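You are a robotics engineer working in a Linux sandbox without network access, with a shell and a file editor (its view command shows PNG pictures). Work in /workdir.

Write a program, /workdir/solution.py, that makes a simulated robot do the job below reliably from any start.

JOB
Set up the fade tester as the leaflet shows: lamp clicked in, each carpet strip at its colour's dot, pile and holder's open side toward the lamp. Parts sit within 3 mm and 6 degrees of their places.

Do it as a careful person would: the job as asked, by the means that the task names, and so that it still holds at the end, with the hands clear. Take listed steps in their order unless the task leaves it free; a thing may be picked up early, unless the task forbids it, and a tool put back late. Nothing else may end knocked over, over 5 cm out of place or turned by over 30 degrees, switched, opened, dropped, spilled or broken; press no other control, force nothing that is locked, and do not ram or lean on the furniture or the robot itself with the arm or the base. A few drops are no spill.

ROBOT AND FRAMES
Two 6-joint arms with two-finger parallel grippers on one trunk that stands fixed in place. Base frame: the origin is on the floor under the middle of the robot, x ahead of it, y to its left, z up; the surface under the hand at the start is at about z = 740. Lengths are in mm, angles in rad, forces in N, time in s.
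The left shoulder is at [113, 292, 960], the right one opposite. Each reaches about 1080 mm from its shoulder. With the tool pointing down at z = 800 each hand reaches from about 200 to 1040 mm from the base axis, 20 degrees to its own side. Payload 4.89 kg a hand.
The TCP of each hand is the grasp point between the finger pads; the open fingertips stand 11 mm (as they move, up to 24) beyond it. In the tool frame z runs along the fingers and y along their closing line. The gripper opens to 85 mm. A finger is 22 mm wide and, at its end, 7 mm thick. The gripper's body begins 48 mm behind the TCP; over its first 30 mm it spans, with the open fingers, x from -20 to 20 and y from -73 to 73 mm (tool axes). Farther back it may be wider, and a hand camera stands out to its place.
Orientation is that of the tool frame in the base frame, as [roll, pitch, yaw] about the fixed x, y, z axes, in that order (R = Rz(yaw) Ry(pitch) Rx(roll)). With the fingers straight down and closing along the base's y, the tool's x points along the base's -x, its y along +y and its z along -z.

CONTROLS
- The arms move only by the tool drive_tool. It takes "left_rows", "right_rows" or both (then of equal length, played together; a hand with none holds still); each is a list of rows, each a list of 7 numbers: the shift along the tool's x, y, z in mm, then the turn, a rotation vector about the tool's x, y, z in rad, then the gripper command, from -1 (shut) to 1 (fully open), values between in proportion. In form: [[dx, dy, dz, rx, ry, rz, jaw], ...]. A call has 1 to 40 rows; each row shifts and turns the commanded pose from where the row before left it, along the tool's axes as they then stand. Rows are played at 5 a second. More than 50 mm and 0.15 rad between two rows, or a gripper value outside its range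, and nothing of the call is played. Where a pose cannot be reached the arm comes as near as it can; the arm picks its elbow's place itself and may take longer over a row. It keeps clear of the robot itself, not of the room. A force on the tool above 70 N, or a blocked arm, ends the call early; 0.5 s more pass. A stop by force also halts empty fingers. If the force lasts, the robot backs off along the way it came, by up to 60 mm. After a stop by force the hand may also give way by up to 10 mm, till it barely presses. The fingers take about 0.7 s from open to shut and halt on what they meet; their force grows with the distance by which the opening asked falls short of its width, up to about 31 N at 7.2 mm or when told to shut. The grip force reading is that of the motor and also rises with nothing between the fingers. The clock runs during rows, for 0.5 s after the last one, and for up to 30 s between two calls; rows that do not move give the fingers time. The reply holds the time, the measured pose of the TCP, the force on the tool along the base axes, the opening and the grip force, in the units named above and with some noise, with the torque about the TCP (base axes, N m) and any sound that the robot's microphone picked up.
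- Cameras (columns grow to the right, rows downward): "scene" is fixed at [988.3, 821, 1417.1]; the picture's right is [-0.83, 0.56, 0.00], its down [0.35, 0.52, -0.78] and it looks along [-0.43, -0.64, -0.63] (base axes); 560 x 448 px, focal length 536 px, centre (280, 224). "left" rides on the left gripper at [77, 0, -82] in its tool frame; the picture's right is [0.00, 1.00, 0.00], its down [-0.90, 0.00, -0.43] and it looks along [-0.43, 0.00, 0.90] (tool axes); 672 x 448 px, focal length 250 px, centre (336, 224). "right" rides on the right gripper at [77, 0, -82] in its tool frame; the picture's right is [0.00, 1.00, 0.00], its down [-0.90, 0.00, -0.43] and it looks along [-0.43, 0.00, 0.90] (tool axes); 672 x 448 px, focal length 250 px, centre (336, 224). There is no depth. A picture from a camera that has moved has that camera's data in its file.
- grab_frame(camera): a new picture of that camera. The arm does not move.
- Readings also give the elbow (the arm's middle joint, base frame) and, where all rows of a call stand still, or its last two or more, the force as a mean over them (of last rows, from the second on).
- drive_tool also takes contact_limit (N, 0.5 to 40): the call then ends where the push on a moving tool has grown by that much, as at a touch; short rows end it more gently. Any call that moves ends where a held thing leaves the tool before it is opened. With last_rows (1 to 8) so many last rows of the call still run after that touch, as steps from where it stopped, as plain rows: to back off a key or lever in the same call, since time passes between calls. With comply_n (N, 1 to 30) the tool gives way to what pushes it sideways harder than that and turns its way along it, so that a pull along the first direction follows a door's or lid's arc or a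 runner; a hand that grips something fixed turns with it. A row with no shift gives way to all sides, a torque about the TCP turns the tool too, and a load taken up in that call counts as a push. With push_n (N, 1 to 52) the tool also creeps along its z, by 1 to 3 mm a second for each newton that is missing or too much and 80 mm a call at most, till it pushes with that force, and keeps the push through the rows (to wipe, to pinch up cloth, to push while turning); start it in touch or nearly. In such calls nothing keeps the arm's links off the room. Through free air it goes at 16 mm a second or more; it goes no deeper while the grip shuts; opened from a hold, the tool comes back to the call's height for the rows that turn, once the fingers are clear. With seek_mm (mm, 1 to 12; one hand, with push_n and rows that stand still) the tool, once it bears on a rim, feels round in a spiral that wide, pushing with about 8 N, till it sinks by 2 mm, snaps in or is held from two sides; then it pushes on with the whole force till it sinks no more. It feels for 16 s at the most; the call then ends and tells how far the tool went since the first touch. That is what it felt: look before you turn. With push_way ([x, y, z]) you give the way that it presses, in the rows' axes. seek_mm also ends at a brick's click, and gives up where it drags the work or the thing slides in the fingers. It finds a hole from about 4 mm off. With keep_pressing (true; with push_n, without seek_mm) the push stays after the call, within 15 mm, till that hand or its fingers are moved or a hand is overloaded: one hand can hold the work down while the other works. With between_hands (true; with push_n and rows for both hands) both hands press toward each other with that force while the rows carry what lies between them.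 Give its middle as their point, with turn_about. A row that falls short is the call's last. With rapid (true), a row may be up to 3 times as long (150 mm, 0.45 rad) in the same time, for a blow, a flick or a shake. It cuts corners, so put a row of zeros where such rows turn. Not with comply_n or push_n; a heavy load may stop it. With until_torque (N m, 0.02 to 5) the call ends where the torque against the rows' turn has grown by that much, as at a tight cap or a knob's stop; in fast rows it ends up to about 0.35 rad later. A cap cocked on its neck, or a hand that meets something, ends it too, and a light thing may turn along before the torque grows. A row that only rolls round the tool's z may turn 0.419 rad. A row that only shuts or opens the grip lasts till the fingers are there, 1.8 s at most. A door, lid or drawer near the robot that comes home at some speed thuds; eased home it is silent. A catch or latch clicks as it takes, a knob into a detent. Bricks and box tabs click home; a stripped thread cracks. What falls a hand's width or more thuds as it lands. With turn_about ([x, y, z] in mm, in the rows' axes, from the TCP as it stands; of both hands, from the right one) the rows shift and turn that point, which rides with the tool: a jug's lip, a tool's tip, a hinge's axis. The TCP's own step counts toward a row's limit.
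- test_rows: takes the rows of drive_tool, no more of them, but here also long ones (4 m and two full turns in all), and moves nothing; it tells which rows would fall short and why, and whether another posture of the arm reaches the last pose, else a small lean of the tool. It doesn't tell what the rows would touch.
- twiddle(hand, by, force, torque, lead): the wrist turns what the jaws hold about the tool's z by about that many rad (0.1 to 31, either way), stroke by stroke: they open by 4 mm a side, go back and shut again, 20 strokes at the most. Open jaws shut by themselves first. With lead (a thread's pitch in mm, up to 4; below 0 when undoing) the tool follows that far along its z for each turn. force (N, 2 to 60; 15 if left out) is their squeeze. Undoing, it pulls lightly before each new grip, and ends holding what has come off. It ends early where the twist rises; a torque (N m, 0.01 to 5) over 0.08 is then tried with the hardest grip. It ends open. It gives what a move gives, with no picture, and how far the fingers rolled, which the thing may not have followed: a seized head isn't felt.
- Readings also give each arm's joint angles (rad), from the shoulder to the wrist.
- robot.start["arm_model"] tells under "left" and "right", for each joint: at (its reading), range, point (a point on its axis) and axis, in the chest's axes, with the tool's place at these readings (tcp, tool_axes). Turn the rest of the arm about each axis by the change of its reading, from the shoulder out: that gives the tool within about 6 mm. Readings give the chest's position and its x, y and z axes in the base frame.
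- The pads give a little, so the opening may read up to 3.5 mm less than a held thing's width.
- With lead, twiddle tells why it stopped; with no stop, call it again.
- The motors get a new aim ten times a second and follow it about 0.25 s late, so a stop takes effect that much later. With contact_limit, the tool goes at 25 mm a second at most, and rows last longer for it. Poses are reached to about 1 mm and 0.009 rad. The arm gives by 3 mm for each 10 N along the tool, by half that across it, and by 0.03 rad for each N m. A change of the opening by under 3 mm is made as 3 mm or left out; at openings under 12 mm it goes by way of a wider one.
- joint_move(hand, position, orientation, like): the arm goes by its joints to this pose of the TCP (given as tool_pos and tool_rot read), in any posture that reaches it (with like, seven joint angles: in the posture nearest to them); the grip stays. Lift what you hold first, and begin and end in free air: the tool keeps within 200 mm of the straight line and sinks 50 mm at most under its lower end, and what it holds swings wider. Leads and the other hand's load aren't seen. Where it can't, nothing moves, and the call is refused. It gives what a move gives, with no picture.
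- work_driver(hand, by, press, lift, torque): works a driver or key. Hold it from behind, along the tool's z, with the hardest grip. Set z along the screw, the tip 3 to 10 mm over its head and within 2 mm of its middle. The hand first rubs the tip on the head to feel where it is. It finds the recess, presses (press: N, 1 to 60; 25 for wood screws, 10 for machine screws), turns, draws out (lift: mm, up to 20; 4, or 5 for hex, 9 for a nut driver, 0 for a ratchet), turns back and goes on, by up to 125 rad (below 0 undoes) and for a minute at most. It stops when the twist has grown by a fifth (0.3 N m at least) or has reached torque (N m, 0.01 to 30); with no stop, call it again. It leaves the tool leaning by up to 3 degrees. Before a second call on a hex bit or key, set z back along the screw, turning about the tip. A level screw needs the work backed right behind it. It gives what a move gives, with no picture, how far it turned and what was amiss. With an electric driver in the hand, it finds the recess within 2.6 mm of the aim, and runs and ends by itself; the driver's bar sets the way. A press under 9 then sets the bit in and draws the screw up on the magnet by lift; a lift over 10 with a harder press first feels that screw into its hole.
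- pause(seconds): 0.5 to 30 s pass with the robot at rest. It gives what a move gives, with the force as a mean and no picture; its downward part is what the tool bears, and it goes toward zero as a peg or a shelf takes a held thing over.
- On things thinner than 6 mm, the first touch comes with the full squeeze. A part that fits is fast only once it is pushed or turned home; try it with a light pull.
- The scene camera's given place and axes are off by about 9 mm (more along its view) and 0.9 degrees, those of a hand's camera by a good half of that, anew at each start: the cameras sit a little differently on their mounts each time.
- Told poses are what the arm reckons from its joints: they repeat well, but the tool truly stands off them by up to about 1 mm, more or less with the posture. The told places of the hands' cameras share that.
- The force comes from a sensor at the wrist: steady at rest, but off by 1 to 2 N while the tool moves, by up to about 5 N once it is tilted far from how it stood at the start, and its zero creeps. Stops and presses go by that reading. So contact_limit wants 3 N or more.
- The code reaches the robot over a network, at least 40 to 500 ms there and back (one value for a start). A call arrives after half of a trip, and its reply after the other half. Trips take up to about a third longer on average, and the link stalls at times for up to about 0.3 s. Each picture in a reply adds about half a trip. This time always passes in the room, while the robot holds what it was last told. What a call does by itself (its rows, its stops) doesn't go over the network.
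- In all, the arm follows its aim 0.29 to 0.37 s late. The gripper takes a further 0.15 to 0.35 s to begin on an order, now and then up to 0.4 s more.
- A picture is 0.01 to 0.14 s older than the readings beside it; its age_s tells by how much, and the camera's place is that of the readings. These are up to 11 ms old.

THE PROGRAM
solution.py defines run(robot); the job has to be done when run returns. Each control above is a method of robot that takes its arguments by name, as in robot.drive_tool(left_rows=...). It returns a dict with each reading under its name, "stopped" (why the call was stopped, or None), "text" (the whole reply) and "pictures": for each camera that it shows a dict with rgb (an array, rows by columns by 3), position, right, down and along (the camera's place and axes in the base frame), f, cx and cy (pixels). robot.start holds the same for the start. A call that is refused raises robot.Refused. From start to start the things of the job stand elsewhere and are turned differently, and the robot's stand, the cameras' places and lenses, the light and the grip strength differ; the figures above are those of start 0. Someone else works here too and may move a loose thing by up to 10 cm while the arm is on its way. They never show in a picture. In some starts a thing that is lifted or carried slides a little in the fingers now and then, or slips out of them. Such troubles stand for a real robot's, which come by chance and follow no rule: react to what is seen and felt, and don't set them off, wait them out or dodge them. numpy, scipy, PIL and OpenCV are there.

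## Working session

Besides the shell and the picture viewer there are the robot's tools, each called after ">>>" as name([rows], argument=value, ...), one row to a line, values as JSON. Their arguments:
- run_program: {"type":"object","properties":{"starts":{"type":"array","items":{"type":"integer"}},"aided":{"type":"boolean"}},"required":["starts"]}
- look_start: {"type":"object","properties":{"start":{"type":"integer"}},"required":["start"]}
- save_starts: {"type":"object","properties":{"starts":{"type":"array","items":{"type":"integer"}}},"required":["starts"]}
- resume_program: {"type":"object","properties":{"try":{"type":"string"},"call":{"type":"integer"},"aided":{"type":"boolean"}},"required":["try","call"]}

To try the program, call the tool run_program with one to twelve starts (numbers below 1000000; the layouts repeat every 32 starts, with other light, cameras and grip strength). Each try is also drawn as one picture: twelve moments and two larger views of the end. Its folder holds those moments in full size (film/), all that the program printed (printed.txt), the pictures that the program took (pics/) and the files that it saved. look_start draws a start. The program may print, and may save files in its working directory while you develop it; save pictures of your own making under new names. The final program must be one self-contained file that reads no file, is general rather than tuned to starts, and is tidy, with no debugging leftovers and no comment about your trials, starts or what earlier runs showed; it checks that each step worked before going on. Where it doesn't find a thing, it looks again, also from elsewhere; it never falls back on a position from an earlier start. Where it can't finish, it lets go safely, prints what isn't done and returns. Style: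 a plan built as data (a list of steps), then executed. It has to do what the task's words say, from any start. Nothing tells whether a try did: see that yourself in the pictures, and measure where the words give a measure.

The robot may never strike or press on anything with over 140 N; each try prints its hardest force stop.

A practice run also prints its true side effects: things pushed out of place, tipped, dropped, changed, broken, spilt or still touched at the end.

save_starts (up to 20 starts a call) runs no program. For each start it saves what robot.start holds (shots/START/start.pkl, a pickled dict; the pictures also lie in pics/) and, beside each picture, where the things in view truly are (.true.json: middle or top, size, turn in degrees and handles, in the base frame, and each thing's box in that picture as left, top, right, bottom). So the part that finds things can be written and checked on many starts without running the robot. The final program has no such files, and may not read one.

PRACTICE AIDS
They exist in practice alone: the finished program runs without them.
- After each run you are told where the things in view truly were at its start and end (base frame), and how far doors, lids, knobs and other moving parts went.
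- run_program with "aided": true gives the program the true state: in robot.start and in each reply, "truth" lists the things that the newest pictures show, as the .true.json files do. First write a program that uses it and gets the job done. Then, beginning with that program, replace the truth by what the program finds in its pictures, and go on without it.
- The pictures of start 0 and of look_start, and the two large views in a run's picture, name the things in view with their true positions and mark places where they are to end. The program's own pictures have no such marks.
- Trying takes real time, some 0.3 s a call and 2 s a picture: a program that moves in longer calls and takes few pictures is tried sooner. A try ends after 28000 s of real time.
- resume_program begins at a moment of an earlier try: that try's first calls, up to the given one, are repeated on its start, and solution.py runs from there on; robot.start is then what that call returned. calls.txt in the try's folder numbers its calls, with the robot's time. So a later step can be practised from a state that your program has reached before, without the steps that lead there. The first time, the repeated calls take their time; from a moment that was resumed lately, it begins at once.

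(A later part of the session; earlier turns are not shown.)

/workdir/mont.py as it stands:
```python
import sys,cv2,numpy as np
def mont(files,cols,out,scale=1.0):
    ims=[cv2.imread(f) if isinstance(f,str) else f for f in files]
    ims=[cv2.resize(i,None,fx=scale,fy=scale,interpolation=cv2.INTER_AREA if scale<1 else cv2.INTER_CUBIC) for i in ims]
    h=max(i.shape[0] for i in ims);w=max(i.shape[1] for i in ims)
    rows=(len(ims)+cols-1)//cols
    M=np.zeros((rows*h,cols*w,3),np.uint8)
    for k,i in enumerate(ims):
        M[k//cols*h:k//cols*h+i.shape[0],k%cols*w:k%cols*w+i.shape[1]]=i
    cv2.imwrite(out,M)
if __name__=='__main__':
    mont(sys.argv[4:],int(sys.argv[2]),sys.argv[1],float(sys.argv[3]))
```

```bash
cd /workdir && cat src/h_job.py devhooks.py dev.py rl.py ov.py ovz.py x_survey.py x_retry.py
```

```text
# ---------------------------------------------------------------- the job

OVERHEAD = TABLE + 310
STANDING_SPREAD = (3, 3, 0.7, 0, 0, 0.1)
PROBES = [(0, 0)] + [(radius * math.cos(angle), radius * math.sin(angle))
                     for radius, count in ((1.2, 6), (2.4, 10))
                     for angle in np.arange(count) * (math.pi + 2 * math.pi / count)]
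SURVEY = {"right": [(-40, -170), (-230, -140), (-220, 50), (110, -90)],
          "left": [(130, 40), (130, 210), (0, 240), (-150, 200)]}


class Job:
    def __init__(self, robot):
        self.robot = robot
        self.arms = {hand: Arm(robot, hand, self.take_reply) for hand in HANDS}
        self.mounts = {name: np.eye(4) for name in robot.start["pictures"]}
        self.tester = self.leaflet = self.stand = None
        self.parts, self.rack, self.dots = [], [], []
        self.working = None
        self.heard = ""

    # ------------------------------------------------------------ senses

    def take_reply(self, reply):
        for arm in self.arms.values():
            arm.read(reply)
        self.heard += "".join(line for line in reply["text"].splitlines() if "sound" in line or "heard" in line)

    def look(self, arm):
        picture = self.robot.grab_frame(camera=arm.hand)["pictures"][arm.hand]
        view = View(arm.hand, picture, self.mounts, arm.pose, arm.gap)
        view.correct(arm.bias)
        return view

    def blockers(self, *without):
        """The things that may stand in a camera's way."""
        found = [(part.kind.shape, part.pose) for part in self.parts if part not in without]
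        return found + [(LEAFLET, self.leaflet)] * (self.leaflet is not None)

    # ------------------------------------------------------------ getting about

    def obstacles(self, arm, *without):
        solids = [(self.tester, 0, 0, 104, -60, 0), (self.tester, 0, 0, 80, 0, 12)]
        solids += [(pose, 29, 32, 0, -8, 16) for pose in self.rack]
        if self.stand is not None:
            solids += [(self.stand, 30, 30, 0, 0, 5), (self.stand, 0, 0, 11, 0, 21)]
        if self.leaflet is not None:
            solids.append((self.leaflet @ frame((0, 153, 0)), 204, 156, 0, -12, 3))
        for part in self.parts:
            kind = part.kind
            if part in without:
                continue
            if kind is LID:
                solids += [(part.pose, 0, 0, 26, 0, 19), (part.pose, 0, 0, 10, 0, 32)]
            elif kind.round:
                solids.append((part.pose, 0, 0, kind.half[0], 0, kind.height))
            else:
                solids.append((part.pose, *kind.half, 0, 0, kind.height))
        other = self.other(arm)
        pose = self.rest(other)
        balls = hand_balls(85)
        balls = balls[balls[:, 3] > 12]
        links = [(*point, 60) for point in other.posture(pose)[1]]
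        return Obstacles(solids, np.vstack([np.column_stack([carry(pose, balls[:, :3]), balls[:, 3]]), links]))

    def other(self, arm):
        return next(each for each in self.arms.values() if each is not arm)

    def rest(self, arm):
        """Where an arm waits: drawn in, and high enough to be clear of all on the table."""
        side = math.copysign(1, arm.base[1])
        y = side * min(430.0, max(350.0, side * self.tester[1, 3] + 330))
        y = max(y, -370.0)
        return pointing_down((arm.base[0] + 320, y, 1070), math.pi)

    def use(self, arm):
        """Clear the other arm out of the way."""
        if self.working is not arm:
            self.park(self.other(arm))
            self.working = arm

    def park(self, arm):
        goal = self.rest(arm)
        if np.allclose(arm.aim, goal, atol=3):
            return
        if self.parts:
            self.travel(arm, goal)
        else:
            arm.move(shifted(arm.aim, max(0.0, goal[2, 3] - arm.aim[2, 3]) * UP), goal)

    def travel(self, arm, goal):
        balls = hand_balls(arm.gap if arm.held else max(arm.gap, 42.7 * (arm.jaw + 1)))
        if arm.held:
            balls = np.vstack([balls, part_balls(arm.held.kind, arm.grip)])
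        way = route(arm, self.obstacles(arm, arm.held), balls, goal, self.tester[:3, 3])
        if way is None:
            raise Trouble(f"no free way for the {arm.hand} arm")
        arm.move(*[pose for before, pose in zip([arm.aim] + way, way) if not np.allclose(before, pose)] or [goal])

    # ------------------------------------------------------------ looking round

    def look_from_above(self, arm, place, yaw=math.pi, lean=0.0):
        """A picture from as near to a place as the arm can reach, before the table is known."""
        pose = pointing_down(place, yaw, lean)
        while arm.posture(pose) is None and apart(pose, frame(arm.base)) > 500:
            pose = shifted(pose, 20 * unit((arm.base - place) * (1, 1, 0)))
        arm.move(pose, step=48)
        return self.look(arm)

    def calibrate_on_tester(self, arm):
        """Find the tester with a hand's camera and calibrate on it. Gives its pose and the pictures."""
        side = math.copysign(1, arm.base[1])
        for place in (self.tester[:2, 3], (650, 100 * side), (480, -100 * side), (780, 300 * side)):
            place = np.array([*place, OVERHEAD])
            above = self.look_from_above(arm, place, math.atan2(*(arm.base - place)[1::-1]) + 1.3)
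            score, rough = spot_tester(above, place, 300)
            if score < 0.4:
                continue
            middle = rough[:3, 3] * (1, 1, 0)
            back = math.atan2(*(arm.base - middle)[1::-1])
            if apart(rough, arm.aim) > 20:
                arm.move(shifted(arm.aim, (middle - arm.aim[:3, 3]) * (1, 1, 0)))
            near = [self.look_from_above(arm, middle + 60 * lean * heading(back) + (DECK + 126) * UP, back + turn, lean)
                    for turn, lean in ((1.3, 0), (0, 0.3), (-1.3, 0))]
            arm.move(shifted(arm.aim, (OVERHEAD - arm.aim[2, 3]) * UP), step=48)
            tester = first_calibration(near, middle)
            if tester is None or evidence(near, TESTER, tester)[0] < 0.35:
                continue
            views = near + [above] + [self.look_from_above(arm, middle + (x, y, OVERHEAD), lean=0.25 * (x > 100))
                                      for x, y in SURVEY[arm.hand]]
            return calibrate(views, tester, (3, 2, 1.5, 1.5)), views
        raise Trouble("the tester cannot be found")

    def look_round(self):
        """Find the tester, calibrate both hand cameras on it, and find every part."""
        start = [View(name, picture, self.mounts) for name, picture in self.robot.start["pictures"].items()]
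        self.tester = max((spot_tester(view, np.array([650, 0]), 400) for view in start), key=lambda found: found[0])[1]
        views = []
        for arm in self.arms.values():
            self.use(arm)
            tester, seen = self.calibrate_on_tester(arm)
            if views:
                shift = self.tester[:3, 3] - tester[:3, 3]
                arm.correct(shift)
                for view in seen:
                    view.correct(shift)
            else:
                self.tester, self.dots = tester, dot_colours(seen, tester)
            views += seen
        self.find_all(views)

    def sight_tester(self, view, *without):
        """Take the tester's pose afresh from a picture; what sits on it goes along."""
        blockers = self.blockers(*without)
        pose = sweep([view], TESTER, self.tester, {0: (5, 1), 1: (5, 1), 2: (1, 1)}, blockers)
        pose = refine([view], TESTER, pose, (2, 2, 0.7, 0, 0, 0.004), blockers)
        if evidence([view], TESTER, pose, blockers)[0] < 0.25:
            raise Trouble("the tester is not in its place")
        for part in self.parts:
            if part.seated:
                part.pose = pose @ inverse(self.tester) @ part.pose
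        self.tester = pose

    def sight_standing(self, view, part):
        """Fit a standing part near where it was last seen. True if it is there."""
        kind, blockers = part.kind, self.blockers(part)
        ranges = {0: (5, 0.7), 1: (5, 0.7)} if kind.round else {0: (5, 1), 1: (5, 1), 5: (0.16, 0.04)}
        pose = sweep([view], kind.shape, part.pose, ranges, blockers)
        pose = refine([view], kind.shape, pose, STANDING_SPREAD, blockers)
        if evidence([view], kind.shape, pose, blockers)[0] < 0.2:
            return False
        part.pose = pose
        return True

    def sight_held(self, arm, view):
        """Measure how the held part sits in the fingers."""
        part, about = arm.held, arm.pose @ frame((0, 0, fingertip(arm.gap) - 9))
        pose = refine([view], part.kind.shape, arm.pose @ arm.grip, (0.7, 0.5, 0.5, 0.004, 0.006, 0.01), about=about)
        part.pose, arm.grip = pose, inverse(arm.pose) @ pose

    # ------------------------------------------------------------ choosing

    def seat(self, kind, slot):
        """A part's pose on the tester, in the tester's frame."""
        if slot is None:
            return frame(kind.seat * UP)
        yaw = slot * math.pi / 2
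        return standing(*(SLOT_RADIUS * heading(yaw))[:2], yaw, kind.seat)

    def choose(self, part, pose, slots):
        """The cheapest way to take a part from a pose to one of the slots, or None."""
        kind, best = part.kind, (math.inf,)
        seats = [(slot, seat) for slot in slots for seat in alike(kind, self.seat(kind, slot))]
        sources = alike(kind, pose)
        for arm in self.arms.values():
            obstacles = self.obstacles(arm, part)
            for grasp in grasps(kind):
                cost = grasp.cost + (arm is not self.working)
                if cost >= min(best[0], 12):
                    break
                taking, source = best_stance(arm, obstacles, grasp, sources, (0, 20, 45))
                if cost + taking >= best[0]:
                    continue
                putting, seat = best_stance(arm, obstacles, grasp, [self.tester @ seat for _, seat in seats],
                                            (0, 20, kind.gates[0] - kind.seat + 28))
                if cost + taking + putting < best[0]:
                    best = (cost + taking + putting, arm, grasp, sources[source], *seats[seat])
        return best if len(best) > 1 else None

    # ------------------------------------------------------------ taking and putting

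    def take(self, arm, part, grasp):
        """Grip a standing part and lift it clear."""
        self.use(arm)
        arm.open_to(grasp.opening)
        self.travel(arm, shifted(part.pose @ grasp.tool, 45 * UP))
        if not self.sight_standing(self.look(arm), part):
            raise Trouble(f"the {part.name} is not where it was")
        goal = part.pose @ grasp.tool
        arm.settle(shifted(goal, (part.kind.hold + 14) * UP), (0, 0, 10))
        if arm.feel(-(part.kind.hold + 14) * UP, 5, step=5):
            raise Trouble(f"the fingers met something at the {part.name}")
        arm.fingers(0)
        if not -5 < arm.gap - grasp.width < 2:
            raise Trouble(f"the fingers missed the {part.name}")
        grip = inverse(arm.pose) @ part.pose
        grip[1, 3] = inverse(grasp.tool)[1, 3]
        arm.held, arm.grip = part, grip
        arm.move(shifted(arm.aim, 40 * UP), step=12)

    def aim_for(self, view, part, slot, seat):
        """The pose in which the part has to go down, from what it goes into or onto."""
        target = self.tester @ seat
        below = {STRIP: HOLDER, HOOD: STRIP, LID: CLEAR}.get(part.kind)
        support = next((each for each in self.parts if each.kind is below and each.seated and each.slot == slot), None)
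        if support is None:
            return target
        blockers = self.blockers(support) + [(TESTER, shifted(self.tester, -UP))]
        support.pose = refine([view], below.shape, support.pose, (1, 1, 0.3, 0.005, 0.005, 0.02), blockers)
        top = carry(support.pose, below.height * UP)
        turn = 0.0 if part.kind.round else wrap(2 * (yaw_of(support.pose) - yaw_of(target))) / 2
        return standing(top[0], top[1], yaw_of(target) + turn, target[2, 3])

    def put(self, arm, slot, seat):
        """Bring the held part to its seat, through each of its gates."""
        part, kind = arm.held, arm.held.kind

        def raised(target, height):
            return shifted(target, (height - kind.seat) * UP) @ inverse(arm.grip)

        def height():
            return (arm.pose @ arm.grip)[2, 3] - self.tester[2, 3]

        self.travel(arm, raised(self.tester @ seat, kind.gates[0] + 28))
        for gate, then in zip(kind.gates, [gate + 12 for gate in kind.gates[1:]] + [kind.seat - 4]):
            view = self.look(arm)
            self.sight_held(arm, view)
            self.sight_tester(view)
            target = self.aim_for(view, part, slot, seat)
            for x, y in PROBES:
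                arm.settle(raised(shifted(target, (x, y, 0)), gate + 4), arm.grip[:3, 3])
                touched = arm.feel((max(then, gate - 5) - height()) * UP, 4, step=1.5)
                if not touched:
                    touched = arm.feel((then - height()) * UP, 6, step=3 if gate - then > 25 else 1.5)
                if not touched or height() < gate - 4:
                    break
                arm.move(shifted(arm.aim, 4 * UP))
            else:
                raise Trouble(f"the {part.name} does not go in")
        if kind is LAMP:
            arm.feel(-12 * UP, 25, step=0.7)
        part.pose, part.slot, part.seated = arm.pose @ arm.grip, slot, True
        arm.held = None
        arm.fingers(arm.gap + 12)
        arm.move(shifted(arm.aim, 45 * UP), step=15)
        view = self.look(arm)
        self.sight_tester(view)
        part.pose = refine([view], kind.shape, part.pose, (1, 1, 2, 0.005, 0.005, 0.02),
                           self.blockers(part) + [(TESTER, shifted(self.tester, -UP))])

    def fit(self, kind, colour=None):
        """Put one part of a kind in its place."""
        loose = [part for part in self.parts if part.kind is kind and not part.seated and part.colour == colour]
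        taken = [part.slot for part in self.parts if part.kind is kind and part.seated]
        slots = [None] if kind.round else [slot for slot in range(4) if slot not in taken
                                           and colour in (None, self.dots[slot])]
        ways = [(way, part) for part in loose for way in [self.choose(part, part.pose, slots)] if way]
        if not ways:
            raise Trouble(f"no way to take the {kind.name}")
        (_, arm, grasp, part_pose, slot, seat), part = min(ways, key=lambda entry: entry[0][0])
        part.pose = part_pose
        self.take(arm, part, grasp)
        self.put(arm, slot, seat)


PLAN = ([(kind, None) for kind in (LAMP, AMBER, CLEAR, LID)] + [(HOLDER, None)] * 4
        + [(STRIP, colour) for colour in HUES] + [(HOOD, None)] * 4)


def run(robot):
    job = Job(robot)
    job.look_round()
    for step in PLAN:
        job.fit(*step)
    for arm in job.arms.values():
        job.park(arm)


# ================================================================ dev hooks
import pickle as _pk, time as _tm, traceback as _tb, functools as _ft
_LOG=open('log.txt','w');_REC=[];_VIEWS=[];_JOB=[None];_CUR={'t':0}
np.set_printoptions(precision=2,suppress=True,linewidth=200)
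def _log(*a): print('%6.1f'%_CUR['t'],*a,file=_LOG,flush=True)
def _six(p): return np.r_[p[:3,3],np.degrees(spin_of(p[:3,:3]))]
def _state(j):
    return dict(mounts={k:v.copy() for k,v in j.mounts.items()},tester=j.tester,leaflet=j.leaflet,stand=j.stand,dots=j.dots,rack=j.rack,
        parts=[(p.kind.name,p.pose.copy(),p.colour,p.slot,p.seated) for p in j.parts],
        held={h:(j.parts.index(a.held),a.grip.copy()) for h,a in j.arms.items() if a.held})
_look=Job.look
def _look2(self,arm):
    import sys
    v=_look(self,arm);v.index=len(_REC)
    _VIEWS.append(v if len(_VIEWS)<24 else None);_REC.append(dict(told=v.told,hand=arm.hand,tool=arm.pose.copy(),gap=arm.gap,by=sys._getframe(1).f_code.co_name,state=_state(self),t=_CUR['t']));_log('look',v.index,arm.hand,_REC[-1]['by'])
    return v
Job.look=_look2
_tr=Job.take_reply
def _tr2(self,reply):
    _tr(self,reply);_CUR['t']=reply['time'];_CUR['n']=_CUR.get('n',0)+1
    if reply['stopped'] and 'as was asked' not in reply['stopped']:_log('   STOPPED',reply['stopped'])
    for l in reply['text'].splitlines():
        if not l.startswith(('time','left','right','chest','stopped')):_log('   TEXT',l)
Job.take_reply=_tr2
_feel=Arm.feel
def _feel2(self,way,limit,*a,**k):
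    r=_feel(self,way,limit,*a,**k);j=_JOB[0]
    h=(inverse(j.tester)@self.pose@self.grip)[:3,3] if self.held else self.pose[:3,3]
    _log('   feel',np.round(way,1),limit,'touch' if r else 'free',h,'F',self.force,'gap',self.gap);return r
Arm.feel=_feel2
_ref=refine
def refine(views,shape,pose,spread,blockers=(),about=None,**k):
    import sys
    r=_ref(views,shape,pose,spread,blockers,about,**k);by=sys._getframe(1).f_code.co_name
    if len(views)==1 and hasattr(views[0],'index') and by in Job.__dict__:
        a=pose if about is None else about;e=evidence(views,shape,r,blockers)
        _log('   fit',by,'d',_six(inverse(a)@r@inverse(pose)@a),'at',r[:3,3],'ev %.2f %d'%e)
        _REC[views[0].index].setdefault('fits',[]).append((by,views[0].edges(shape,r,blockers)[2]))
    return r
def _wrap(name):
    f=getattr(Job,name)
    @_ft.wraps(f)
    def g(self,*a,**k):
        d=lambda x:x.name if isinstance(x,(Kind,Part)) else x.hand if isinstance(x,Arm) else 'grasp(w%.0f c%.1f)'%(x.width,x.cost) if isinstance(x,Grasp) else x[:3,3] if isinstance(x,np.ndarray) and x.shape==(4,4) else '..' if isinstance(x,list) else x
        _log(name,*map(d,a))
        try:return f(self,*a,**k)
        except Trouble as e:_log('TROUBLE in',name,e);raise
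    setattr(Job,name,g)
for _n in DEV_WRAP:
    if hasattr(Job,_n):_wrap(_n)
_init=Job.__init__
def _init2(self,robot):_JOB[0]=self;_init(self,robot)
Job.__init__=_init2
def _truth_all(self,views):
    K={'strip holder':HOLDER,'black hood':HOOD,'amber filter sleeve':AMBER,'clear filter sleeve':CLEAR,'lamp lid':LID,'lamp tube':LAMP}
    for t in self.robot.start['truth']:
        k=K.get(t['name'],STRIP);p=Part(k,standing(*t['centre'][:2],math.radians(t['yaw']+90),TABLE+k.foot),t['name'].split()[0] if k is STRIP else None);self.parts.append(p)
        if k is STRIP:self.rack.append(p.pose.copy())
        if k is LAMP:self.stand=standing(*t['centre'][:2],math.radians(t['yaw']))
if not hasattr(Job,'find_all'):Job.find_all=_truth_all
_run=run
def run(robot):
    t0=_tm.process_time()
    try:_run(robot)
    except Exception:_tb.print_exc(file=_LOG);print('EXC',_tb.format_exc()[-300:])
    for r,v in zip(_REC,_VIEWS):
        if v:r['told']=v.told
    j=_JOB[0];_log('END cpu',_tm.process_time()-t0,'pics',len(_REC),'calls',_CUR.get('n'))
    _pk.dump(dict(rec=_REC,end=_state(j),start={k:v for k,v in robot.start.items() if k!='pictures'}),open('rec.pkl','wb'))
import pickle,sys,glob,time
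for _f in sorted(glob.glob('/workdir/src/[a-z]_*.py')): exec(compile(open(_f).read(),_f,'exec'))
from mont import mont
np.set_printoptions(precision=2,suppress=True,linewidth=170)
from dev import *
import json
def load_run(n):
    run=glob.glob(f'/workdir/runs/{int(n):03d}_*')[0] if str(n).isdigit() else '/workdir/runs/%03d_start%s'%(int(n.split('/')[0]),n.split('/')[1])
    D=pickle.load(open(run+'/rec.pkl','rb'));R=D['rec']
    F=[f for f in sorted(glob.glob(run+'/pics/*.png')) if '/000_' not in f];F=F[len(F)-len(R):]
    M=D['end']['mounts']
    def view(i):
        p=json.load(open(F[i][:-3]+'json'));p['rgb']=cv2.imread(F[i])[...,::-1]
        v=View(R[i]['hand'],p,M,R[i]['tool'],R[i]['gap']);v.rgb=p['rgb'];v.index=i
        if 'told' in R[i]:v.told=R[i]['told']
        return v
    return D,R,view
def dimfit(views,mk,p0,spread,pose_of,reaches=(3,2,1.5,1.2,1.0),blockers=()):
    "mk(p)->Shape, pose_of(p)->pose; p dict"
    keys=list(p0);x=np.array([p0[k] for k in keys],float);x0=x.copy();sp=np.array([spread.get(k,1.) for k in keys]);D=lambda x:dict(zip(keys,x))
    for reach in reaches:
        J=[];m=[];w=[]
        sh=mk(D(x));pose=pose_of(D(x));alts=[(mk(D(x+1e-7*s)),pose_of(D(x+1e-7*s))) for s in np.diag(sp)]
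        for v in views:
            eye=carry(inverse(pose),v.camera[:3,3]);P,T=sh.edges(eye);keep=v.shows(carry(pose,P),blockers)
            if keep.sum()<8:continue
            px=v.project(P[keep],pose);n=unit(v.project((P+T)[keep],pose)-px)[:,::-1]*(1,-1);way,tr=v.nearest_edges(px,n,reach)
            J.append(np.array([1e7*((v.project(s.edges(carry(inverse(q),v.camera[:3,3]))[0][keep],q)-px)*n).sum(1) for s,q in alts]).T);m.append(way);w.append(tr)
        J=np.vstack(J);m=np.concatenate(m);tr=np.concatenate(w);st=np.zeros(len(x))
        for _ in range(5):
            w=tr/(1+((m-J@st)/(0.4*reach))**2)**2;st=np.linalg.solve(J.T@(J*w[:,None])+np.eye(len(x)),J.T@(w*m)-(x-x0)/sp)
        x=x+st*sp
    return {k:round(float(v),3) for k,v in D(x).items()}
def zoom(v,shape,pose,size=450,blockers=(),draw=True):
    px=v.edges(shape,pose,blockers)[2]
    if not len(px):return np.zeros((size,size,3),np.uint8)
    c=(px.min(0)+px.max(0))/2;h=max(np.ptp(px,axis=0).max()/2+12,30);sc=size/2/h
    M=np.array([[sc,0,size/2-sc*c[0]],[0,sc,size/2-sc*c[1]]]);im=cv2.warpAffine(v.rgb[...,::-1].copy(),M,(size,size),flags=cv2.INTER_CUBIC);im=(255*(im/255.)**0.7).astype(np.uint8)
    for p in (px@M[:,:2].T+M[:,2]) if draw else []: cv2.circle(im,(int(p[0]*8),int(p[1]*8)),6,(0,255,0),-1,cv2.LINE_AA,3)
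    cv2.putText(im,str(v.index),(4,14),0,.5,(0,255,255),1);return im
import sys,pickle,glob,cv2,numpy as np
from mont import mont
a=sys.argv[1];run=glob.glob(f'/workdir/runs/{int(a):03d}_*')[0] if a.isdigit() else '/workdir/runs/%03d_start%s'%(int(a.split('/')[0]),a.split('/')[1])
R=pickle.load(open(run+'/rec.pkl','rb'))['rec']
F=[f for f in sorted(glob.glob(run+'/pics/*.png')) if '/000_' not in f]
F=F[len(F)-len(R):]
sc=float(sys.argv[2]);ims=[]
for a in sys.argv[3:]:
    raw=a.endswith('r');i=int(a.rstrip('r'));im=cv2.resize(cv2.imread(F[i]),None,fx=sc,fy=sc,interpolation=cv2.INTER_CUBIC if sc>1 else cv2.INTER_AREA)
    for k,(by,px) in enumerate([] if raw else R[i].get('fits',[])):
        for p in (px+.5)*sc-.5: cv2.circle(im,(int(p[0]*8),int(p[1]*8)),5,[(0,255,0),(0,0,255),(255,255,0),(255,0,255)][k%4],-1,cv2.LINE_AA,3)
    cv2.putText(im,f"{i} {R[i]['by']}",(4,14),0,.5,(0,255,255),1);ims.append(im)
mont(ims,max(1,min(len(ims),int(1400/(672*sc)))),'/workdir/view/ov.png')
import sys,pickle,glob,cv2,numpy as np
from mont import mont
# ovz.py RUN idx[:fit] ... zoomed crop around a fit; shows raw and overlay
a=sys.argv[1];run=glob.glob(f'/workdir/runs/{int(a):03d}_*')[0] if a.isdigit() else '/workdir/runs/%03d_start%s'%(int(a.split('/')[0]),a.split('/')[1])
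R=pickle.load(open(run+'/rec.pkl','rb'))['rec']
F=[f for f in sorted(glob.glob(run+'/pics/*.png')) if '/000_' not in f];F=F[len(F)-len(R):]
ims=[]
for a in sys.argv[2:]:
    i,k=(list(map(int,a.split(':')))+[0])[:2];px=R[i]['fits'][k][1];c=(px.min(0)+px.max(0))/2;h=max(np.ptp(px,axis=0).max()/2+14,40);sc=225/h
    M=np.array([[sc,0,225-sc*c[0]],[0,sc,225-sc*c[1]]]);im=cv2.warpAffine(cv2.imread(F[i]),M,(450,450),flags=cv2.INTER_CUBIC)
    im=(255*(im/255.)**0.75).astype(np.uint8)
    for p in px@M[:,:2].T+M[:,2]: cv2.circle(im,(int(p[0]*8),int(p[1]*8)),7,(0,255,0),-1,cv2.LINE_AA,3)
    cv2.putText(im,a,(4,14),0,.5,(0,255,255),1);ims.append(im)
mont(ims,3,'/workdir/view/ov.png')

PLAN=[]
Job.find_all=lambda self,views:None
Job.park0=Job.park
def _park(self,arm):
    if len(_REC)<16:self.park0(arm)
Job.park=_park

_fit0=Job.fit
def _fit1(self,*a):
    for k in range(3):
        try:return _fit0(self,*a)
        except Trouble as e:
            arm=self.working
            if 'left the tool' in str(e):
                arm.held=None;arm.fingers(85);self.look(arm)
            else: raise
Job.fit=_fit1
```

View /workdir/start0/pics/000_scene.png

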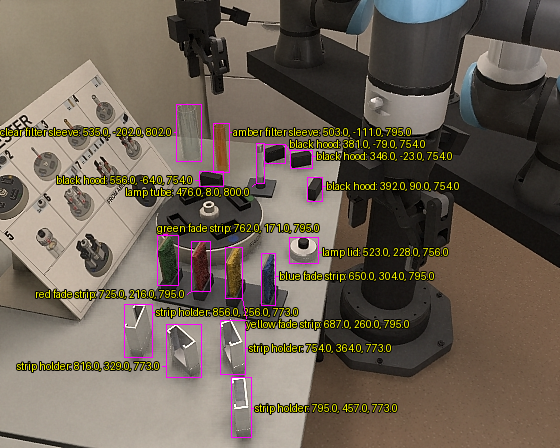

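```bash
cd /workdir && cat t14.py t15.py t11.py; ls runs runs/007_start0 | head -60; cat shots/0/pics/000_left.true.json | head -c 2500
```

```text
from rl import *
L=pickle.load(open('layouts.pkl','rb'))
def lf(p):
    s=Shape(12)
    for y in (0,p['top']):s.line((-p['w'],y,0),(p['w'],y,0))
    for y in ('y0','y1','y2','y3'):s.line((-p['g'],p[y],0),(p['g'],p[y],0))
    for x,a,b in ((p['w'],0,p['top']),(p['g'],p['y0'],p['y3']),(p['g']/2,p['y1'],p['y3'])):s.line((x,a,0),(x,b,0)).line((-x,a,0),(-x,b,0))
    return s.line((0,p['y0'],0),(0,p['y3'],0))
for s in map(int,sys.argv[1:]):
    D,R,view=load_run(f'10/{s}');V=[view(i) for i in range(16)];T=D['end']['tester'];t0=time.time()
    plan=Plan(V,T[:3,3],500)
    sc,p=plan.likeliest(LEAFLET,[standing(0,0,a)@nudge((0,0,0,LEAFLET_SLOPE,0,0)) for a in np.radians(np.arange(0,360,2))],1)[0]
    p=refine(V,LEAFLET,sweep(V,LEAFLET,p,{0:(100,3),1:(6,2)},stay=0),(5,5,5,.03,.03,.03),reaches=(5,3,2,1.5))@frame((0,-7,0))
    po=lambda q:p@nudge([q[k] for k in 'a b c d e f'.split()])
    r=dimfit(V,lf,dict(w=210,g=201,top=307,y0=8,y1=102,y2=190,y3=278,a=0,b=0,c=0,d=0,e=0,f=0),dict(d=.02,e=.02,f=.02,a=3,b=3,c=3),po,reaches=(4,3,3,2,1.5));q=po(r)
    print(s,{k:round(r[k],1) for k in list(r)[:7]},q[2,3].round(1),np.degrees(np.arcsin(q[2,1])).round(1))
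    S=[(q['name'][:3],refine(V,STRIP.shape,standing(*q['centre'][:2],np.radians(q['yaw']+90),748),(3,3,.7,0,0,.1))) for q in L[s][1] if 'fade' in q['name']]
    B=[(STRIP.shape,p) for n,p in S]
    for n,p in S:
        y,z=np.meshgrid(np.linspace(-14,14,6),np.linspace(30,88,10));o=[]
        for x in (7,-7):
            c=np.vstack([v.colours(carry(p,np.dstack([x+0*y,y,z]).reshape(-1,3)),B) for v in V if np.sign(x)*unit(carry(inverse(p),v.camera[:3,3])-60*UP)[0]>0.2]+[np.zeros((0,3))])
            o.append('%4d h%4.0f c%.2f v%3.0f'%(len(c),hue(c),np.median(chroma(c)),c.mean()) if len(c) else 'none')
        f=refine(V,STRIP.shape,p@nudge((1,0,0,0,0,np.pi)),(3,3,.7,0,0,.1));b=[q for q in B if q[1] is not p]
        print('   ',n,o,'%.2f %.2f'%(evidence(V,STRIP.shape,p,b)[0],evidence(V,STRIP.shape,f,b)[0]))
    o=[]
    for q in L[s][1]:
        if 'holder' in q['name']:o.append('%.2f/%.2f'%tuple(evidence(V,HOLDER.shape,refine(V,HOLDER.shape,standing(*q['centre'][:2],np.radians(q['yaw']+a)),(3,3,.7,0,0,.1)),B)[0] for a in (90,270)))
    print('    holders',o)
from rl import *
ims=[]
for s in map(int,sys.argv[1:]):
    D,R,view=load_run(f'10/{s}');V=[view(i) for i in range(16)];T=D['end']['tester'];t0=time.time()
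    plan=Plan(V,T[:3,3],500)
    sc,p=plan.likeliest(LEAFLET,[standing(0,0,a)@nudge((0,0,0,LEAFLET_SLOPE,0,0)) for a in np.radians(np.arange(0,360,2))],1)[0]
    p=refine(V,LEAFLET,sweep(V,LEAFLET,p,{0:(100,3),1:(6,2)},stay=0),(5,5,5,.03,.03,.03),reaches=(5,3,2,1.5))
    F=standing(p[0,3],p[1,3],yaw_of(p));print(s,evidence(V,LEAFLET,p),p[:3,3],np.degrees(yaw_of(p)),carry(inverse(F),T[:3,3]),carry(inverse(F),(450,-600,0)),carry(inverse(F),(60,-420,0)))
    x,y=np.meshgrid(np.arange(-690,690,3.),np.arange(450,-600,-3.));G=carry(F,np.dstack([x,y,0*x]));I=[]
    for v in V:
        m=v.shows(G.reshape(-1,3),[(LEAFLET,p)]).reshape(x.shape);I.append(np.where(m[...,None],sample(v.image,v.project(G)),np.nan))
    im=np.nan_to_num(np.nanmedian(I,axis=0)).astype(np.uint8)[...,::-1].copy()
    for k in (0,100,200,300):cv2.line(im,(0,150-k//3),(460,150-k//3),(0,0,255),1)
    ims.append(im)
mont(ims,3,'view/ov.png')
from rl import *
D,R,view=load_run(9)
py=lambda p:standing(p['x'],p['y'],p['yaw'],TABLE+p.get('z',0))
def st(p):
    b=[(p['xb'],-p['wb']),(p['xb'],p['wb']),(p['xm'],p['wb']),(p['xm'],-p['wb'])];f=[(p['xf'],p['wp']),(p['xf'],-p['wp'])]
    s=Shape(2).loop(b,p['h']).posts(b,22,p['h']).posts(f,22,p['hp']).line((*f[0],p['hp']),(*f[1],p['hp']))
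    for c in f:s.line((*c,p['hp']),(p['xm'],c[1],p['hp']))
    return s.box((p['xm'],-p['wb'],0),(p['xb'],p['wb'],p['h'])).box((p['xf'],-p['wp'],0),(p['xm'],p['wp'],p['hp']))
L=[view(i) for i in (0,1,2,3,4,5,28,29,30,31,32,33,34,35)]
S=[(762,171),(725,216),(687,260),(650,304)];P=[standing(x+1,y+1.5,np.radians(-50),748) for x,y in S]
for k,(x,y) in enumerate(S):
    print(dimfit(L,st,dict(x=x+1,y=y+1.5,yaw=np.radians(-50),z=8,xb=5.5,xm=2.5,xf=-5.5,wb=19.5,wp=19,h=95,hp=94.5),dict(yaw=.1,z=1e-3,xb=1e-3,x=2,y=2),py,blockers=[(STRIP.shape,q) for j,q in enumerate(P) if j!=k]))
def fr(p):
    o=rectangle(p['a'],p['b']);i=rectangle(p['ai'],p['bi'])
    return Shape(2).loop(o,p['h']).loop(i,p['h']).loop(o,0).posts(o,0,p['h']).box((-p['a'],-p['b'],0),(p['a'],p['b'],p['h']))
for k,(x,y) in enumerate(S):
    r=dimfit(L,fr,dict(x=x+1,y=y+1.5,yaw=np.radians(-50),z=8,a=9.5,b=23.5,ai=6.5,bi=20.5,h=20),dict(yaw=.1,h=4,x=2,y=2),py,reaches=(5,4,3,2,1.5,1.2),blockers=[(STRIP.shape,q) for j,q in enumerate(P)]);print(r)
ims=[zoom(L[7],fr(r),py(r)),zoom(L[8],fr(r),py(r))]
def pl(p):
    o=rectangle(p['a'],p['b']);return Shape(4).loop(o,p['h']).loop(o,0).box((-p['a'],-p['b'],0),(p['a'],p['b'],p['h']))
r=dimfit(L,pl,dict(x=707,y=239,yaw=np.radians(-50),a=116,b=32,h=8),dict(yaw=.1,a=5,b=4,x=2,y=2),py,reaches=(6,5,4,3,2,1.5,1.2),blockers=[(STRIP.shape,q) for j,q in enumerate(P)]);print(r)
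ims+=[zoom(L[5],pl(r),py(r))]
def sd(p):
    return pl(p).circle(p['r'],p['hc']).circle(p['ri'],p['hc']).circle(p['r'],p['h']).flank(p['r'],p['h'],p['hc']).drum(p['r'],0,p['hc'])
r=dimfit([view(i) for i in (29,30,32,33,35)],sd,dict(x=477,y=9,yaw=np.radians(-134),a=30,b=30,h=5,r=10,ri=5.2,hc=18),dict(yaw=.1,hc=4,h=2,x=2,y=2),py,reaches=(6,5,4,3,2,1.5,1.2));print(r)
ims+=[zoom(view(33),sd(r),py(r))]
for i in (3,13):
    v=view(i);im=cv2.resize(v.rgb[...,::-1],(675,450))[:,:450];ims.append(im)
mont(ims,3,'view/ov.png')
runs:
002_start1
004_start0
005_start0
006_start0
006_start1
006_start2
007_start0
008_start0
009_start0
010_start1
010_start12
010_start14
010_start18
010_start2
010_start22
010_start23
010_start7

runs/007_start0:
calls.txt
film
film.png
log.txt
pics
printed.txt
rec.pkl
solution.py
{"time_s": 0.0, "things": [{"name": "strip holder", "centre": [795.0, 457.0, 773.0], "size": [46.0, 18.0, 66.0], "yaw": 64.0, "tilt": 0, "foot_top_z": [740.0, 806.0], "box": [286, 257, 323, 303]}, {"name": "red fade strip", "centre": [725.0, 216.0, 795.0], "size": [39.0, 11.0, 95.0], "yaw": -140.0, "tilt": 0, "foot_top_z": [748.0, 843.0], "box": [75, 237, 152, 279]}, {"name": "black hood", "centre": [381.0, -79.0, 754.0], "size": [46.0, 18.0, 29.0], "yaw": -4.0, "tilt": 0, "foot_top_z": [740.0, 769.0]}, {"name": "strip holder", "centre": [754.0, 364.0, 773.0], "size": [46.0, 18.0, 66.0], "yaw": 80.0, "tilt": 0, "foot_top_z": [740.0, 806.0], "box": [216, 238, 263, 276]}, {"name": "blue fade strip", "centre": [650.0, 304.0, 795.0], "size": [39.0, 11.0, 95.0], "yaw": -140.0, "tilt": 0, "foot_top_z": [748.0, 843.0], "box": [127, 174, 200, 223]}, {"name": "black hood", "centre": [346.0, -23.0, 754.0], "size": [46.0, 18.0, 29.0], "yaw": 163.0, "tilt": 0, "foot_top_z": [740.0, 769.0]},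 {"name": "strip holder", "centre": [816.0, 329.0, 773.0], "size": [46.0, 18.0, 66.0], "yaw": 101.0, "tilt": 0, "foot_top_z": [740.0, 806.0], "box": [219, 270, 248, 305]}, {"name": "green fade strip", "centre": [762.0, 171.0, 795.0], "size": [39.0, 11.0, 95.0], "yaw": -140.0, "tilt": 0, "foot_top_z": [748.0, 843.0], "box": [53, 262, 131, 302]}, {"name": "black hood", "centre": [556.0, -64.0, 754.0], "size": [46.0, 18.0, 29.0], "yaw": -55.0, "tilt": 0, "foot_top_z": [740.0, 769.0]}, {"name": "strip holder", "centre": [856.0, 256.0, 773.0], "size": [46.0, 18.0, 66.0], "yaw": 48.0, "tilt": 0, "foot_top_z": [740.0, 806.0], "box": [159, 284, 194, 320]}, {"name": "yellow fade strip", "centre": [687.0, 260.0, 795.0], "size": [39.0, 11.0, 95.0], "yaw": -140.0, "tilt": 0, "foot_top_z": [748.0, 843.0], "box": [99, 207, 175, 252]}, {"name": "black hood", "centre": [392.0, 90.0, 754.0], "size": [46.0, 18.0, 29.0], "yaw": -146.0, "tilt": 0, "foot_top_z": [740.0, 769.0]}, {"name": "amber filter sleeve", "centre": [503.0, -111.0, 795.0], "size": [27.0, 27.0, 110.0], "yaw": -146.0, "tilt": 0, "foot_top_z": [740.0, 850.0]}, {"name": "clear filter sleeve", "centre": [535.0, -202.0, 802.0], "size": [44.0, 44.0, 125.0], "yaw": 27.0, "tilt": 0, "foot_top_z": [740.0, 865.0]}, {"name": "lamp lid", "centre": [523.0, 228.0, 756.0], "size": [52.0, 52.0, 32.0], "yaw": -12.0, "tilt": 0, "foot_top_z": [740.0, 772.0], "box": [73, 51, 131, 103]}, {"name": "lamp tube", "centre": [476.0, 8.0, 800.0], "size": [15.0,
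```

```bash
cd /workdir && sed -n 1,140p runs/007_start0/log.txt | cut -c1-170; ls view
```

```text
   0.0 look_round
  11.5 look 0 left look_round
  15.6 look 1 left look_round
  19.8 look 2 left look_round
  27.3 look 3 left look_round
  29.8 look 4 left look_round
  32.2 look 5 left look_round
  34.5 look 6 left look_round
  45.7 look 7 right look_round
  49.8 look 8 right look_round
  54.0 look 9 right look_round
  58.8 look 10 right look_round
  61.6 look 11 right look_round
  64.3 look 12 right look_round
  68.4 look 13 right look_round
  68.4 fit lamp tube None
  68.4 take right lamp tube grasp(w15 c0.0)
  73.2 look 14 right take
  73.2    fit sight_standing d [ 0.08 -0.09  0.1  -0.   -0.   -0.  ] at [474.89   6.85 748.1 ] ev 0.41 183
  76.4    feel [ -0.  -0. -24.] 5 free [475.1   6.6 856.8] F [-0.3 -0.1  0.2] gap 35.2
  80.6 put right None [ 0.  0. 10.]
  83.0 look 15 right put
  83.0    fit sight_held d [-0.4  -0.31 -0.14 -0.03 -0.15 -0.  ] at [632.38  72.86 834.94] ev 0.43 145
  83.0    fit sight_tester d [ 0.3   0.19 -0.17  0.    0.   -0.01] at [632.32  73.22 783.53] ev 0.55 796
  87.6    feel [-0.  -0.  -8.8] 4 free [ 0.21 -0.25 17.61] F [-0.2 -0.4 -0.2] gap 14.8
  89.5    feel [ -0.   -0.  -11.6] 6 touch [ 0.11 -0.35 11.61] F [-0.7 -0.5  0.1] gap 14.8
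  93.8    TEXT heard: snap
  93.8    feel [ -0.  -0. -12.] 25 free [ 0.41  0.76 10.21] F [-2.9 -1.2 21.3] gap 14.8
  98.0 look 16 right put
  98.0    fit sight_tester d [-0.36 -0.14  0.07  0.    0.   -0.01] at [631.97  73.08 783.6 ] ev 0.54 785
  98.0    fit put d [ 0.31  0.59  1.12 -0.13  0.02  0.  ] at [632.31  73.18 794.92] ev 0.44 178
  98.0 fit amber sleeve None
  98.0 take right amber sleeve grasp(w27 c0.0)
 101.5 look 17 right take
 101.5    fit sight_standing d [ 0.07  0.37  0.    0.    0.   -0.  ] at [ 502.93 -112.24  740.  ] ev 0.45 172
 104.8    feel [ -0.  -0. -30.] 5 free [ 503.2 -112.2  849.1] F [-0.1 -0.1  0.1] gap 47.2
 109.1 put right None [0. 0. 9.]
 112.7 look 18 right put
 112.7    fit sight_held d [-0.13  0.17  0.01 -0.06 -0.13  0.  ] at [632.84  73.8  924.59] ev 0.29 140
 112.7    fit sight_tester d [ 0.    0.06 -0.3   0.    0.    0.05] at [631.97  73.14 783.29] ev 0.46 886
 116.5    feel [-0.  -0.  -9.2] 4 free [  0.37   0.43 107.8 ] F [-0.5  0.3 -0.5] gap 27.2
 122.2    feel [ -0.   -0.  -73.5] 6 free [ 0.27  0.23 35.8 ] F [-0.3  0.  -0.1] gap 27.2
 122.2 look 19 right put
 122.2    fit sight_held d [ 0.32 -0.2   0.12  0.01 -0.04  0.  ] at [632.1   73.07 818.97] ev 0.37 132
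 122.2    fit sight_tester d [-0.09  0.02  0.19  0.    0.   -0.03] at [631.88  73.17 783.49] ev 0.53 776
 125.5    feel [ -0.   -0.  -10.2] 4 touch [ 0.22  0.01 23.18] F [-0.7 -0.2  0.7] gap 27.2
 133.1    feel [-0.  -0.  -8.5] 4 free [ 1.54  0.35 18.39] F [ 0.1  0.7 -0.7] gap 27.2
 135.6    feel [ -0.   -0.  -13.4] 6 touch [1.72 0.41 9.39] F [-0.3  0.   1. ] gap 27.2
 139.4 look 20 right put
 139.4    fit sight_tester d [ 0.07 -0.32  0.12  0.    0.    0.01] at [631.95  72.84 783.6 ] ev 0.52 829
 139.4    fit put d [-0.49 -1.02 -0.31  0.1  -0.06 -0.  ] at [633.73  74.38 792.68] ev 0.41 156
 139.4 fit clear sleeve None
 139.4 take right clear sleeve grasp(w44 c0.0)
 143.1 look 21 right take
 143.1    fit sight_standing d [-0.07  0.22  0.48 -0.    0.   -0.  ] at [ 533.05 -203.08  740.48] ev 0.52 238
 147.4    feel [ -0.  -0. -30.] 5 free [ 533.2 -203.5  863.2] F [0.1 0.  0.8] gap 64.0
 151.7 put right None [0. 0. 0.]
 155.7 look 22 right put
 155.7    fit sight_held d [ 0.91 -0.31  0.28 -0.14  0.21 -0.  ] at [631.94  72.43 930.09] ev 0.29 207
 155.7    fit sight_tester d [-0.07  0.1  -0.2  -0.    0.   -0.04] at [631.89  72.94 783.4 ] ev 0.43 868
 160.3    feel [-0. -0. -9.] 4 free [  0.18   0.26 114.39] F [-0.2  0.1 -1.2] gap 44.5
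 167.4    feel [ -0.   -0.  -93.4] 6 free [ 0.11 -0.21 20.89] F [ 0.1 -0.3 -0.8] gap 44.5
 167.4 look 23 right put
 167.4    fit sight_held d [-0.   -0.12 -0.35 -0.21  0.17  0.  ] at [631.57  72.7  804.65] ev 0.31 207
 167.4    fit sight_tester d [-0.03  0.25  0.13 -0.    0.    0.05] at [631.86  73.19 783.53] ev 0.44 823
 170.9    feel [-0.  -0.  -9.7] 4 free [-0.22 -0.87  3.52] F [ 0.1 -0.1 -1.1] gap 44.5
 172.9    feel [-0.  -0.  -7.5] 6 touch [-0.42 -0.67 -0.08] F [-0.3 -0.5  0.3] gap 44.5
 176.7 look 24 right put
 176.7    fit sight_tester d [-0.08  0.06 -0.18  0.    0.   -0.  ] at [631.78  73.25 783.35] ev 0.43 863
 176.7    fit put d [-0.28  0.27  1.96  0.1   0.34 -0.  ] at [631.75  72.59 785.24] ev 0.40 230
 176.7 fit lamp lid None
 176.7 take right lamp lid grasp(w20 c0.0)
 180.4 look 25 right take
 180.4    fit sight_standing d [-0.24  0.3   0.22 -0.    0.   -0.  ] at [522.2  226.3  740.22] ev 0.47 265
 186.8    feel [ -0.   -0.  -15.5] 5 free [522.3 226.1 786.1] F [ 0.3 -0.1  0. ] gap 39.5
 191.1 put right None [  0.   0. 115.]
 194.9 look 26 right put
 194.9    fit sight_held d [-0.16 -0.76  0.06  0.03  0.06 -0.01] at [631.46  72.36 936.06] ev 0.40 180
 194.9    fit sight_tester d [ 0.29 -0.16 -0.08  0.    0.   -0.01] at [632.06  73.08 783.27] ev 0.51 734
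 194.9    fit aim_for d [-0.11 -0.28 -0.01  0.08  0.1  -0.  ] at [631.92  72.7  785.15] ev 0.39 183
 198.4    feel [-0.  -0.  -8.9] 4 free [ -0.38  -0.43 120.08] F [-0.1  0.1 -0.5] gap 20.0
 200.7    feel [-0.  -0.  -9.1] 6 touch [ -0.31  -0.6  114.99] F [0.1 0.  0. ] gap 20.0
 204.5 look 27 right put
 204.5    fit sight_tester d [-0.38  0.12  0.08  0.    0.   -0.01] at [631.68  73.2  783.35] ev 0.50 725
 204.5    fit put d [-0.03 -0.04  0.12 -0.01 -0.06  0.  ] at [631.38  72.65 898.45] ev 0.50 265
 204.5 fit holder None
 204.5 take left holder grasp(w46 c0.0)
 215.1 look 28 left take
 215.1    fit sight_standing d [ 0.32 -0.12 -0.07  0.   -0.    0.47] at [856.52 257.04 739.93] ev 0.40 208
 221.9    feel [ -0.  -0. -23.] 5 free [856.2 256.8 810. ] F [0.5 0.8 0.7] gap 66.5
 226.1 put left 1 [ 0.   64.05  0.  ]
 230.1 look 29 left put
 230.1    fit sight_held d [ 0.44 -0.02  0.21 -0.08  0.11 -0.19] at [632.   138.27 822.92] ev 0.48 128
 230.1    fit sight_tester d [-0.2   0.26  0.35  0.   -0.    0.01] at [633.48  75.46 783.7 ] ev 0.42 400
 234.9    feel [-0. -0. -9.] 4 free [ 0.03 63.71  6.72] F [ 0.4 -0.1 -1.4] gap 46.5
 237.7    feel [ -0.   -0.  -10.7] 6 touch [ 0.43 63.81 -1.18] F [-0.2  0.4  0.5] gap 46.5
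 241.3 look 30 left put
 241.3    fit sight_tester d [-0.03  0.26  0.06  0.   -0.   -0.03] at [633.44  75.73 783.76] ev 0.40 506
 241.3    fit put d [-0.29 -0.07 -0.27  0.02 -0.08 -0.08] at [633.96 139.24 782.31] ev 0.44 173
 241.3 fit holder None
 241.3 take left holder grasp(w46 c0.0)
 246.7 look 31 left take
 246.7    fit sight_standing d [ 0.11  0.15 -0.1   0.   -0.    0.22] at [816.72 330.   739.9 ] ev 0.40 208
 250.0    feel [ -0.  -0. -23.] 5 free [816.9 329.9 809.5] F [ 0.4 -0.1  1. ] gap 65.5
 254.3 put left 2 [-64.05   0.     0.  ]
 260.1 look 32 left put
 260.1    fit sight_held d [ 0.    0.94 -0.44 -0.1   0.21  0.37] at [569.48  76.48 823.73] ev 0.47 136
 260.1    fit sight_tester d [ 0.12 -0.46 -0.05 -0.    0.    0.03] at [633.56  75.26 783.71] ev 0.42 347
 267.2    feel [-0.  -0.  -9.4] 4 touch [-64.    -0.32   9.62] F [ 1.  -0.1 -1.2] gap 46.5
 271.3    feel [-0.  -0.  -8.8] 4 touch [-63.1   -0.46  11.02] F [ 0.4 -0.6 -0.6] gap 46.5
 276.8    feel [-0.  -0.  -8.3] 4 touch [-64.7   -0.17   9.62] F [ 0.8  1.2 -1.2] gap 46.5
 281.2    feel [-0. -0. -9.] 4 free [-64.25   0.74   7.23] F [ 1.  -0.9 -0.8] gap 46.5
 283.6    feel [ -0.   -0.  -11.2] 6 touch [-64.45   0.64  -0.37] F [ 0.8 -0.5  1.3] gap 46.5
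 287.5 look 33 left put
 287.5    fit sight_tester d [ 0.01 -0.06 -0.02  0.    0.   -0.05] at [633.57  75.2  783.69] ev 0.41 474
 287.5    fit put d [-0.75  0.12 -0.83  0.09 -0.1   0.44] at [569.68  75.75 782.49] ev 0.46 173
 287.5 fit holder None
 287.5 take left holder grasp(w46 c0.0)
 292.2 look 34 left take
 292.2    fit sight_standing d [-0.4  -0.37 -0.03 -0.    0.    0.16] at [754.64 365.28 739.97] ev 0.42 208
 295.4    feel [ -0.  -0. -23.] 5 free [754.6 364.8 809.9] F [0.8 0.1 0.5] gap 65.5
 299.5 put left 0 [64.05  0.    0.  ]
 307.9 look 35 left put
 307.9    fit sight_held d [ 0.38 -0.81  0.36  0.01  0.12  0.  ] at [698.84  75.86 823.31] ev 0.52 141
 307.9    fit sight_tester d [-1.22  0.02 -0.2   0.   -0.    0.09] at [632.36  75.22 783.49] ev 0.48 298
 313.8    feel [-0.  -0.  -9.1] 4 free [67.42 -0.16  6.72] F [-0.1  0.  -0.4] gap 46.5
 316.1    feel [ -0.   -0.  -10.7] 6 free [67.63 -0.26 -0.78] F [0.  0.  3.6] gap 46.5
 320.5 look 36 left put
 320.5    fit sight_tester d [ 0.46  0.22  0.57  0.   -0.    0.03] at [631.76  75.44 784.07] ev 0.24 423
 320.5 TROUBLE in put the tester is not in its place
 320.5 TROUBLE in fit the tester is not in its place
Traceback (most recent call last):
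  File "solution.py", line 1239, in run
    try:_run(robot)
        ~~~~^^^^^^^
  File "solution.py", line 1170, in run
    job.fit(*step)
    ~~~~~~~^^^^^^^
  File "solution.py", line 1221, in g
    try:return f(self,*a,**k)
a.png
b.png
c.png
d.png
m1.png
m2.png
ov.png
```

```bash
cd /workdir && python3 ov.py 7 1 35 36 && tail -12 runs/007_start0/calls.txt | cut -c1-200; grep -n "feel\|fit sight\|STOP\|TROUBLE" runs/009_start0/log.txt | tail -32 | cut -c1-150
```

```text
162 297.4 s drive_tool
163 299.5 s drive_tool
164 307.9 s drive_tool
165 308.0 s grab_frame
166 309.5 s drive_tool
167 310.6 s drive_tool
168 311.7 s drive_tool
169 313.8 s drive_tool
170 316.1 s drive_tool
171 318.5 s drive_tool
172 320.5 s drive_tool
173 320.6 s grab_frame
65: 174.2    feel [-0.  -0.  -9.4] 4 free [-0.19 -0.14  4.2 ] F [ 0.  -0.1 -0.9] gap 44.5
66: 176.3    feel [-0.  -0.  -8.2] 6 touch [-0.11  0.04 -0.4 ] F [-0.1 -0.6  0.2] gap 44.5
68: 180.1    fit sight_tester d [-0.07  0.1  -0.11  0.    0.    0.02] at [631.93  73.25 783.63] ev 0.47 851
73: 183.8    fit sight_standing d [ 0.3   0.13  0.43 -0.    0.   -0.  ] at [522.14 226.53 740.43] ev 0.47 264
74: 186.9    feel [ -0.   -0.  -15.5] 5 free [522.1 226.3 786.6] F [ 0.  -0.2  0.1] gap 39.5
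77: 194.7    fit sight_held d [-0.1  -0.73 -0.15  0.02  0.05  0.  ] at [632.37  72.97 936.87] ev 0.43 178
78: 194.7    fit sight_tester d [-0.04 -0.18 -0.02  0.    0.   -0.03] at [631.88  73.07 783.61] ev 0.51 742
80: 198.2    feel [-0.  -0.  -8.5] 4 free [ -0.51  -0.51 120.76] F [-0.2 -0.2 -0.6] gap 20.0
81: 200.4    feel [-0.  -0.  -9.8] 6 touch [ -0.49  -0.45 114.96] F [0.  0.2 0.7] gap 20.0
83: 204.3    fit sight_tester d [-0.07  0.17 -0.13  0.    0.   -0.02] at [631.81  73.24 783.48] ev 0.51 710
88: 215.1    fit sight_standing d [-0.05 -0.43 -0.18  0.    0.    0.67] at [856.99 257.03 739.82] ev 0.42 208
89: 221.8    feel [ -0.  -0. -23.] 5 free [857.  257.2 809.5] F [0.7 1.  1.5] gap 66.5
92: 230.0    fit sight_held d [ 0.29  0.66  0.04 -0.12  0.02 -0.09] at [632.77 137.83 823.18] ev 0.47 127
93: 230.0    fit sight_tester d [ 0.11 -0.26  0.17  0.    0.    0.02] at [633.92  74.98 783.64] ev 0.43 388
94: 237.1    feel [-0.  -0.  -9.3] 4 free [-0.11 64.21  6.23] F [ 0.1 -0.4 -1. ] gap 46.5
95: 239.6    feel [ -0.   -0.  -10.2] 6 touch [ 0.13 64.35 -1.16] F [ 0.6 -0.1  0.8] gap 46.5
97: 243.5    fit sight_tester d [-0.23  0.41  0.29  0.   -0.   -0.05] at [633.69  75.39 783.93] ev 0.41 502
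102: 248.9    fit sight_standing d [-0.25 -0.17  0.09  0.   -0.   -0.02] at [817.01 330.39 740.09] ev 0.40 208
103: 252.2    feel [ -0.  -0. -23.] 5 free [817.3 330.4 809.5] F [-0.1  0.2  0.5] gap 65.5
106: 262.2    fit sight_held d [ 0.23  1.12  0.06 -0.08 -0.03  0.1 ] at [570.55  75.89 823.43] ev 0.51 138
107: 262.2    fit sight_tester d [ 0.01  0.06 -0.36 -0.    0.    0.04] at [633.7   75.45 783.57] ev 0.43 346
108: 269.2    feel [-0. -0. -9.] 4 free [-64.36  -0.09   7.06] F [ 0.7  0.3 -1.1] gap 46.5
109: 271.6    feel [ -0.   -0.  -11.1] 6 touch [-64.06  -0.15  -0.54] F [-0.2 -0.3  1.1] gap 46.5
111: 275.5    fit sight_tester d [-0.17  0.09  0.16 -0.    0.    0.01] at [633.53  75.54 783.73] ev 0.40 478
116: 280.2    fit sight_standing d [ 0.4   0.03 -0.02 -0.    0.    0.25] at [754.93 365.83 739.98] ev 0.41 208
117: 284.6    feel [ -0.  -0. -23.] 5 free [754.8 365.8 809. ] F [ 0.7 -0.1  0.5] gap 65.5
119: 291.3    STOPPED stopped in row 9 (left hand): the held thing left the tool; the commanded pose is now the measured one
121: 291.3 TROUBLE in put stopped in row 9 (left hand): the held thing left the tool; the commanded pose is now the measured one
122: 291.3 TROUBLE in fit stopped in row 9 (left hand): the held thing left the tool; the commanded pose is now the measured one
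127: 295.8    fit sight_standing d [-0.2  -0.36  0.02 -0.    0.   -1.85] at [755.02 365.16 740.  ] ev 0.03 208
128: 295.8 TROUBLE in take the holder is not where it was
129: 295.8 TROUBLE in fit the holder is not where it was
```

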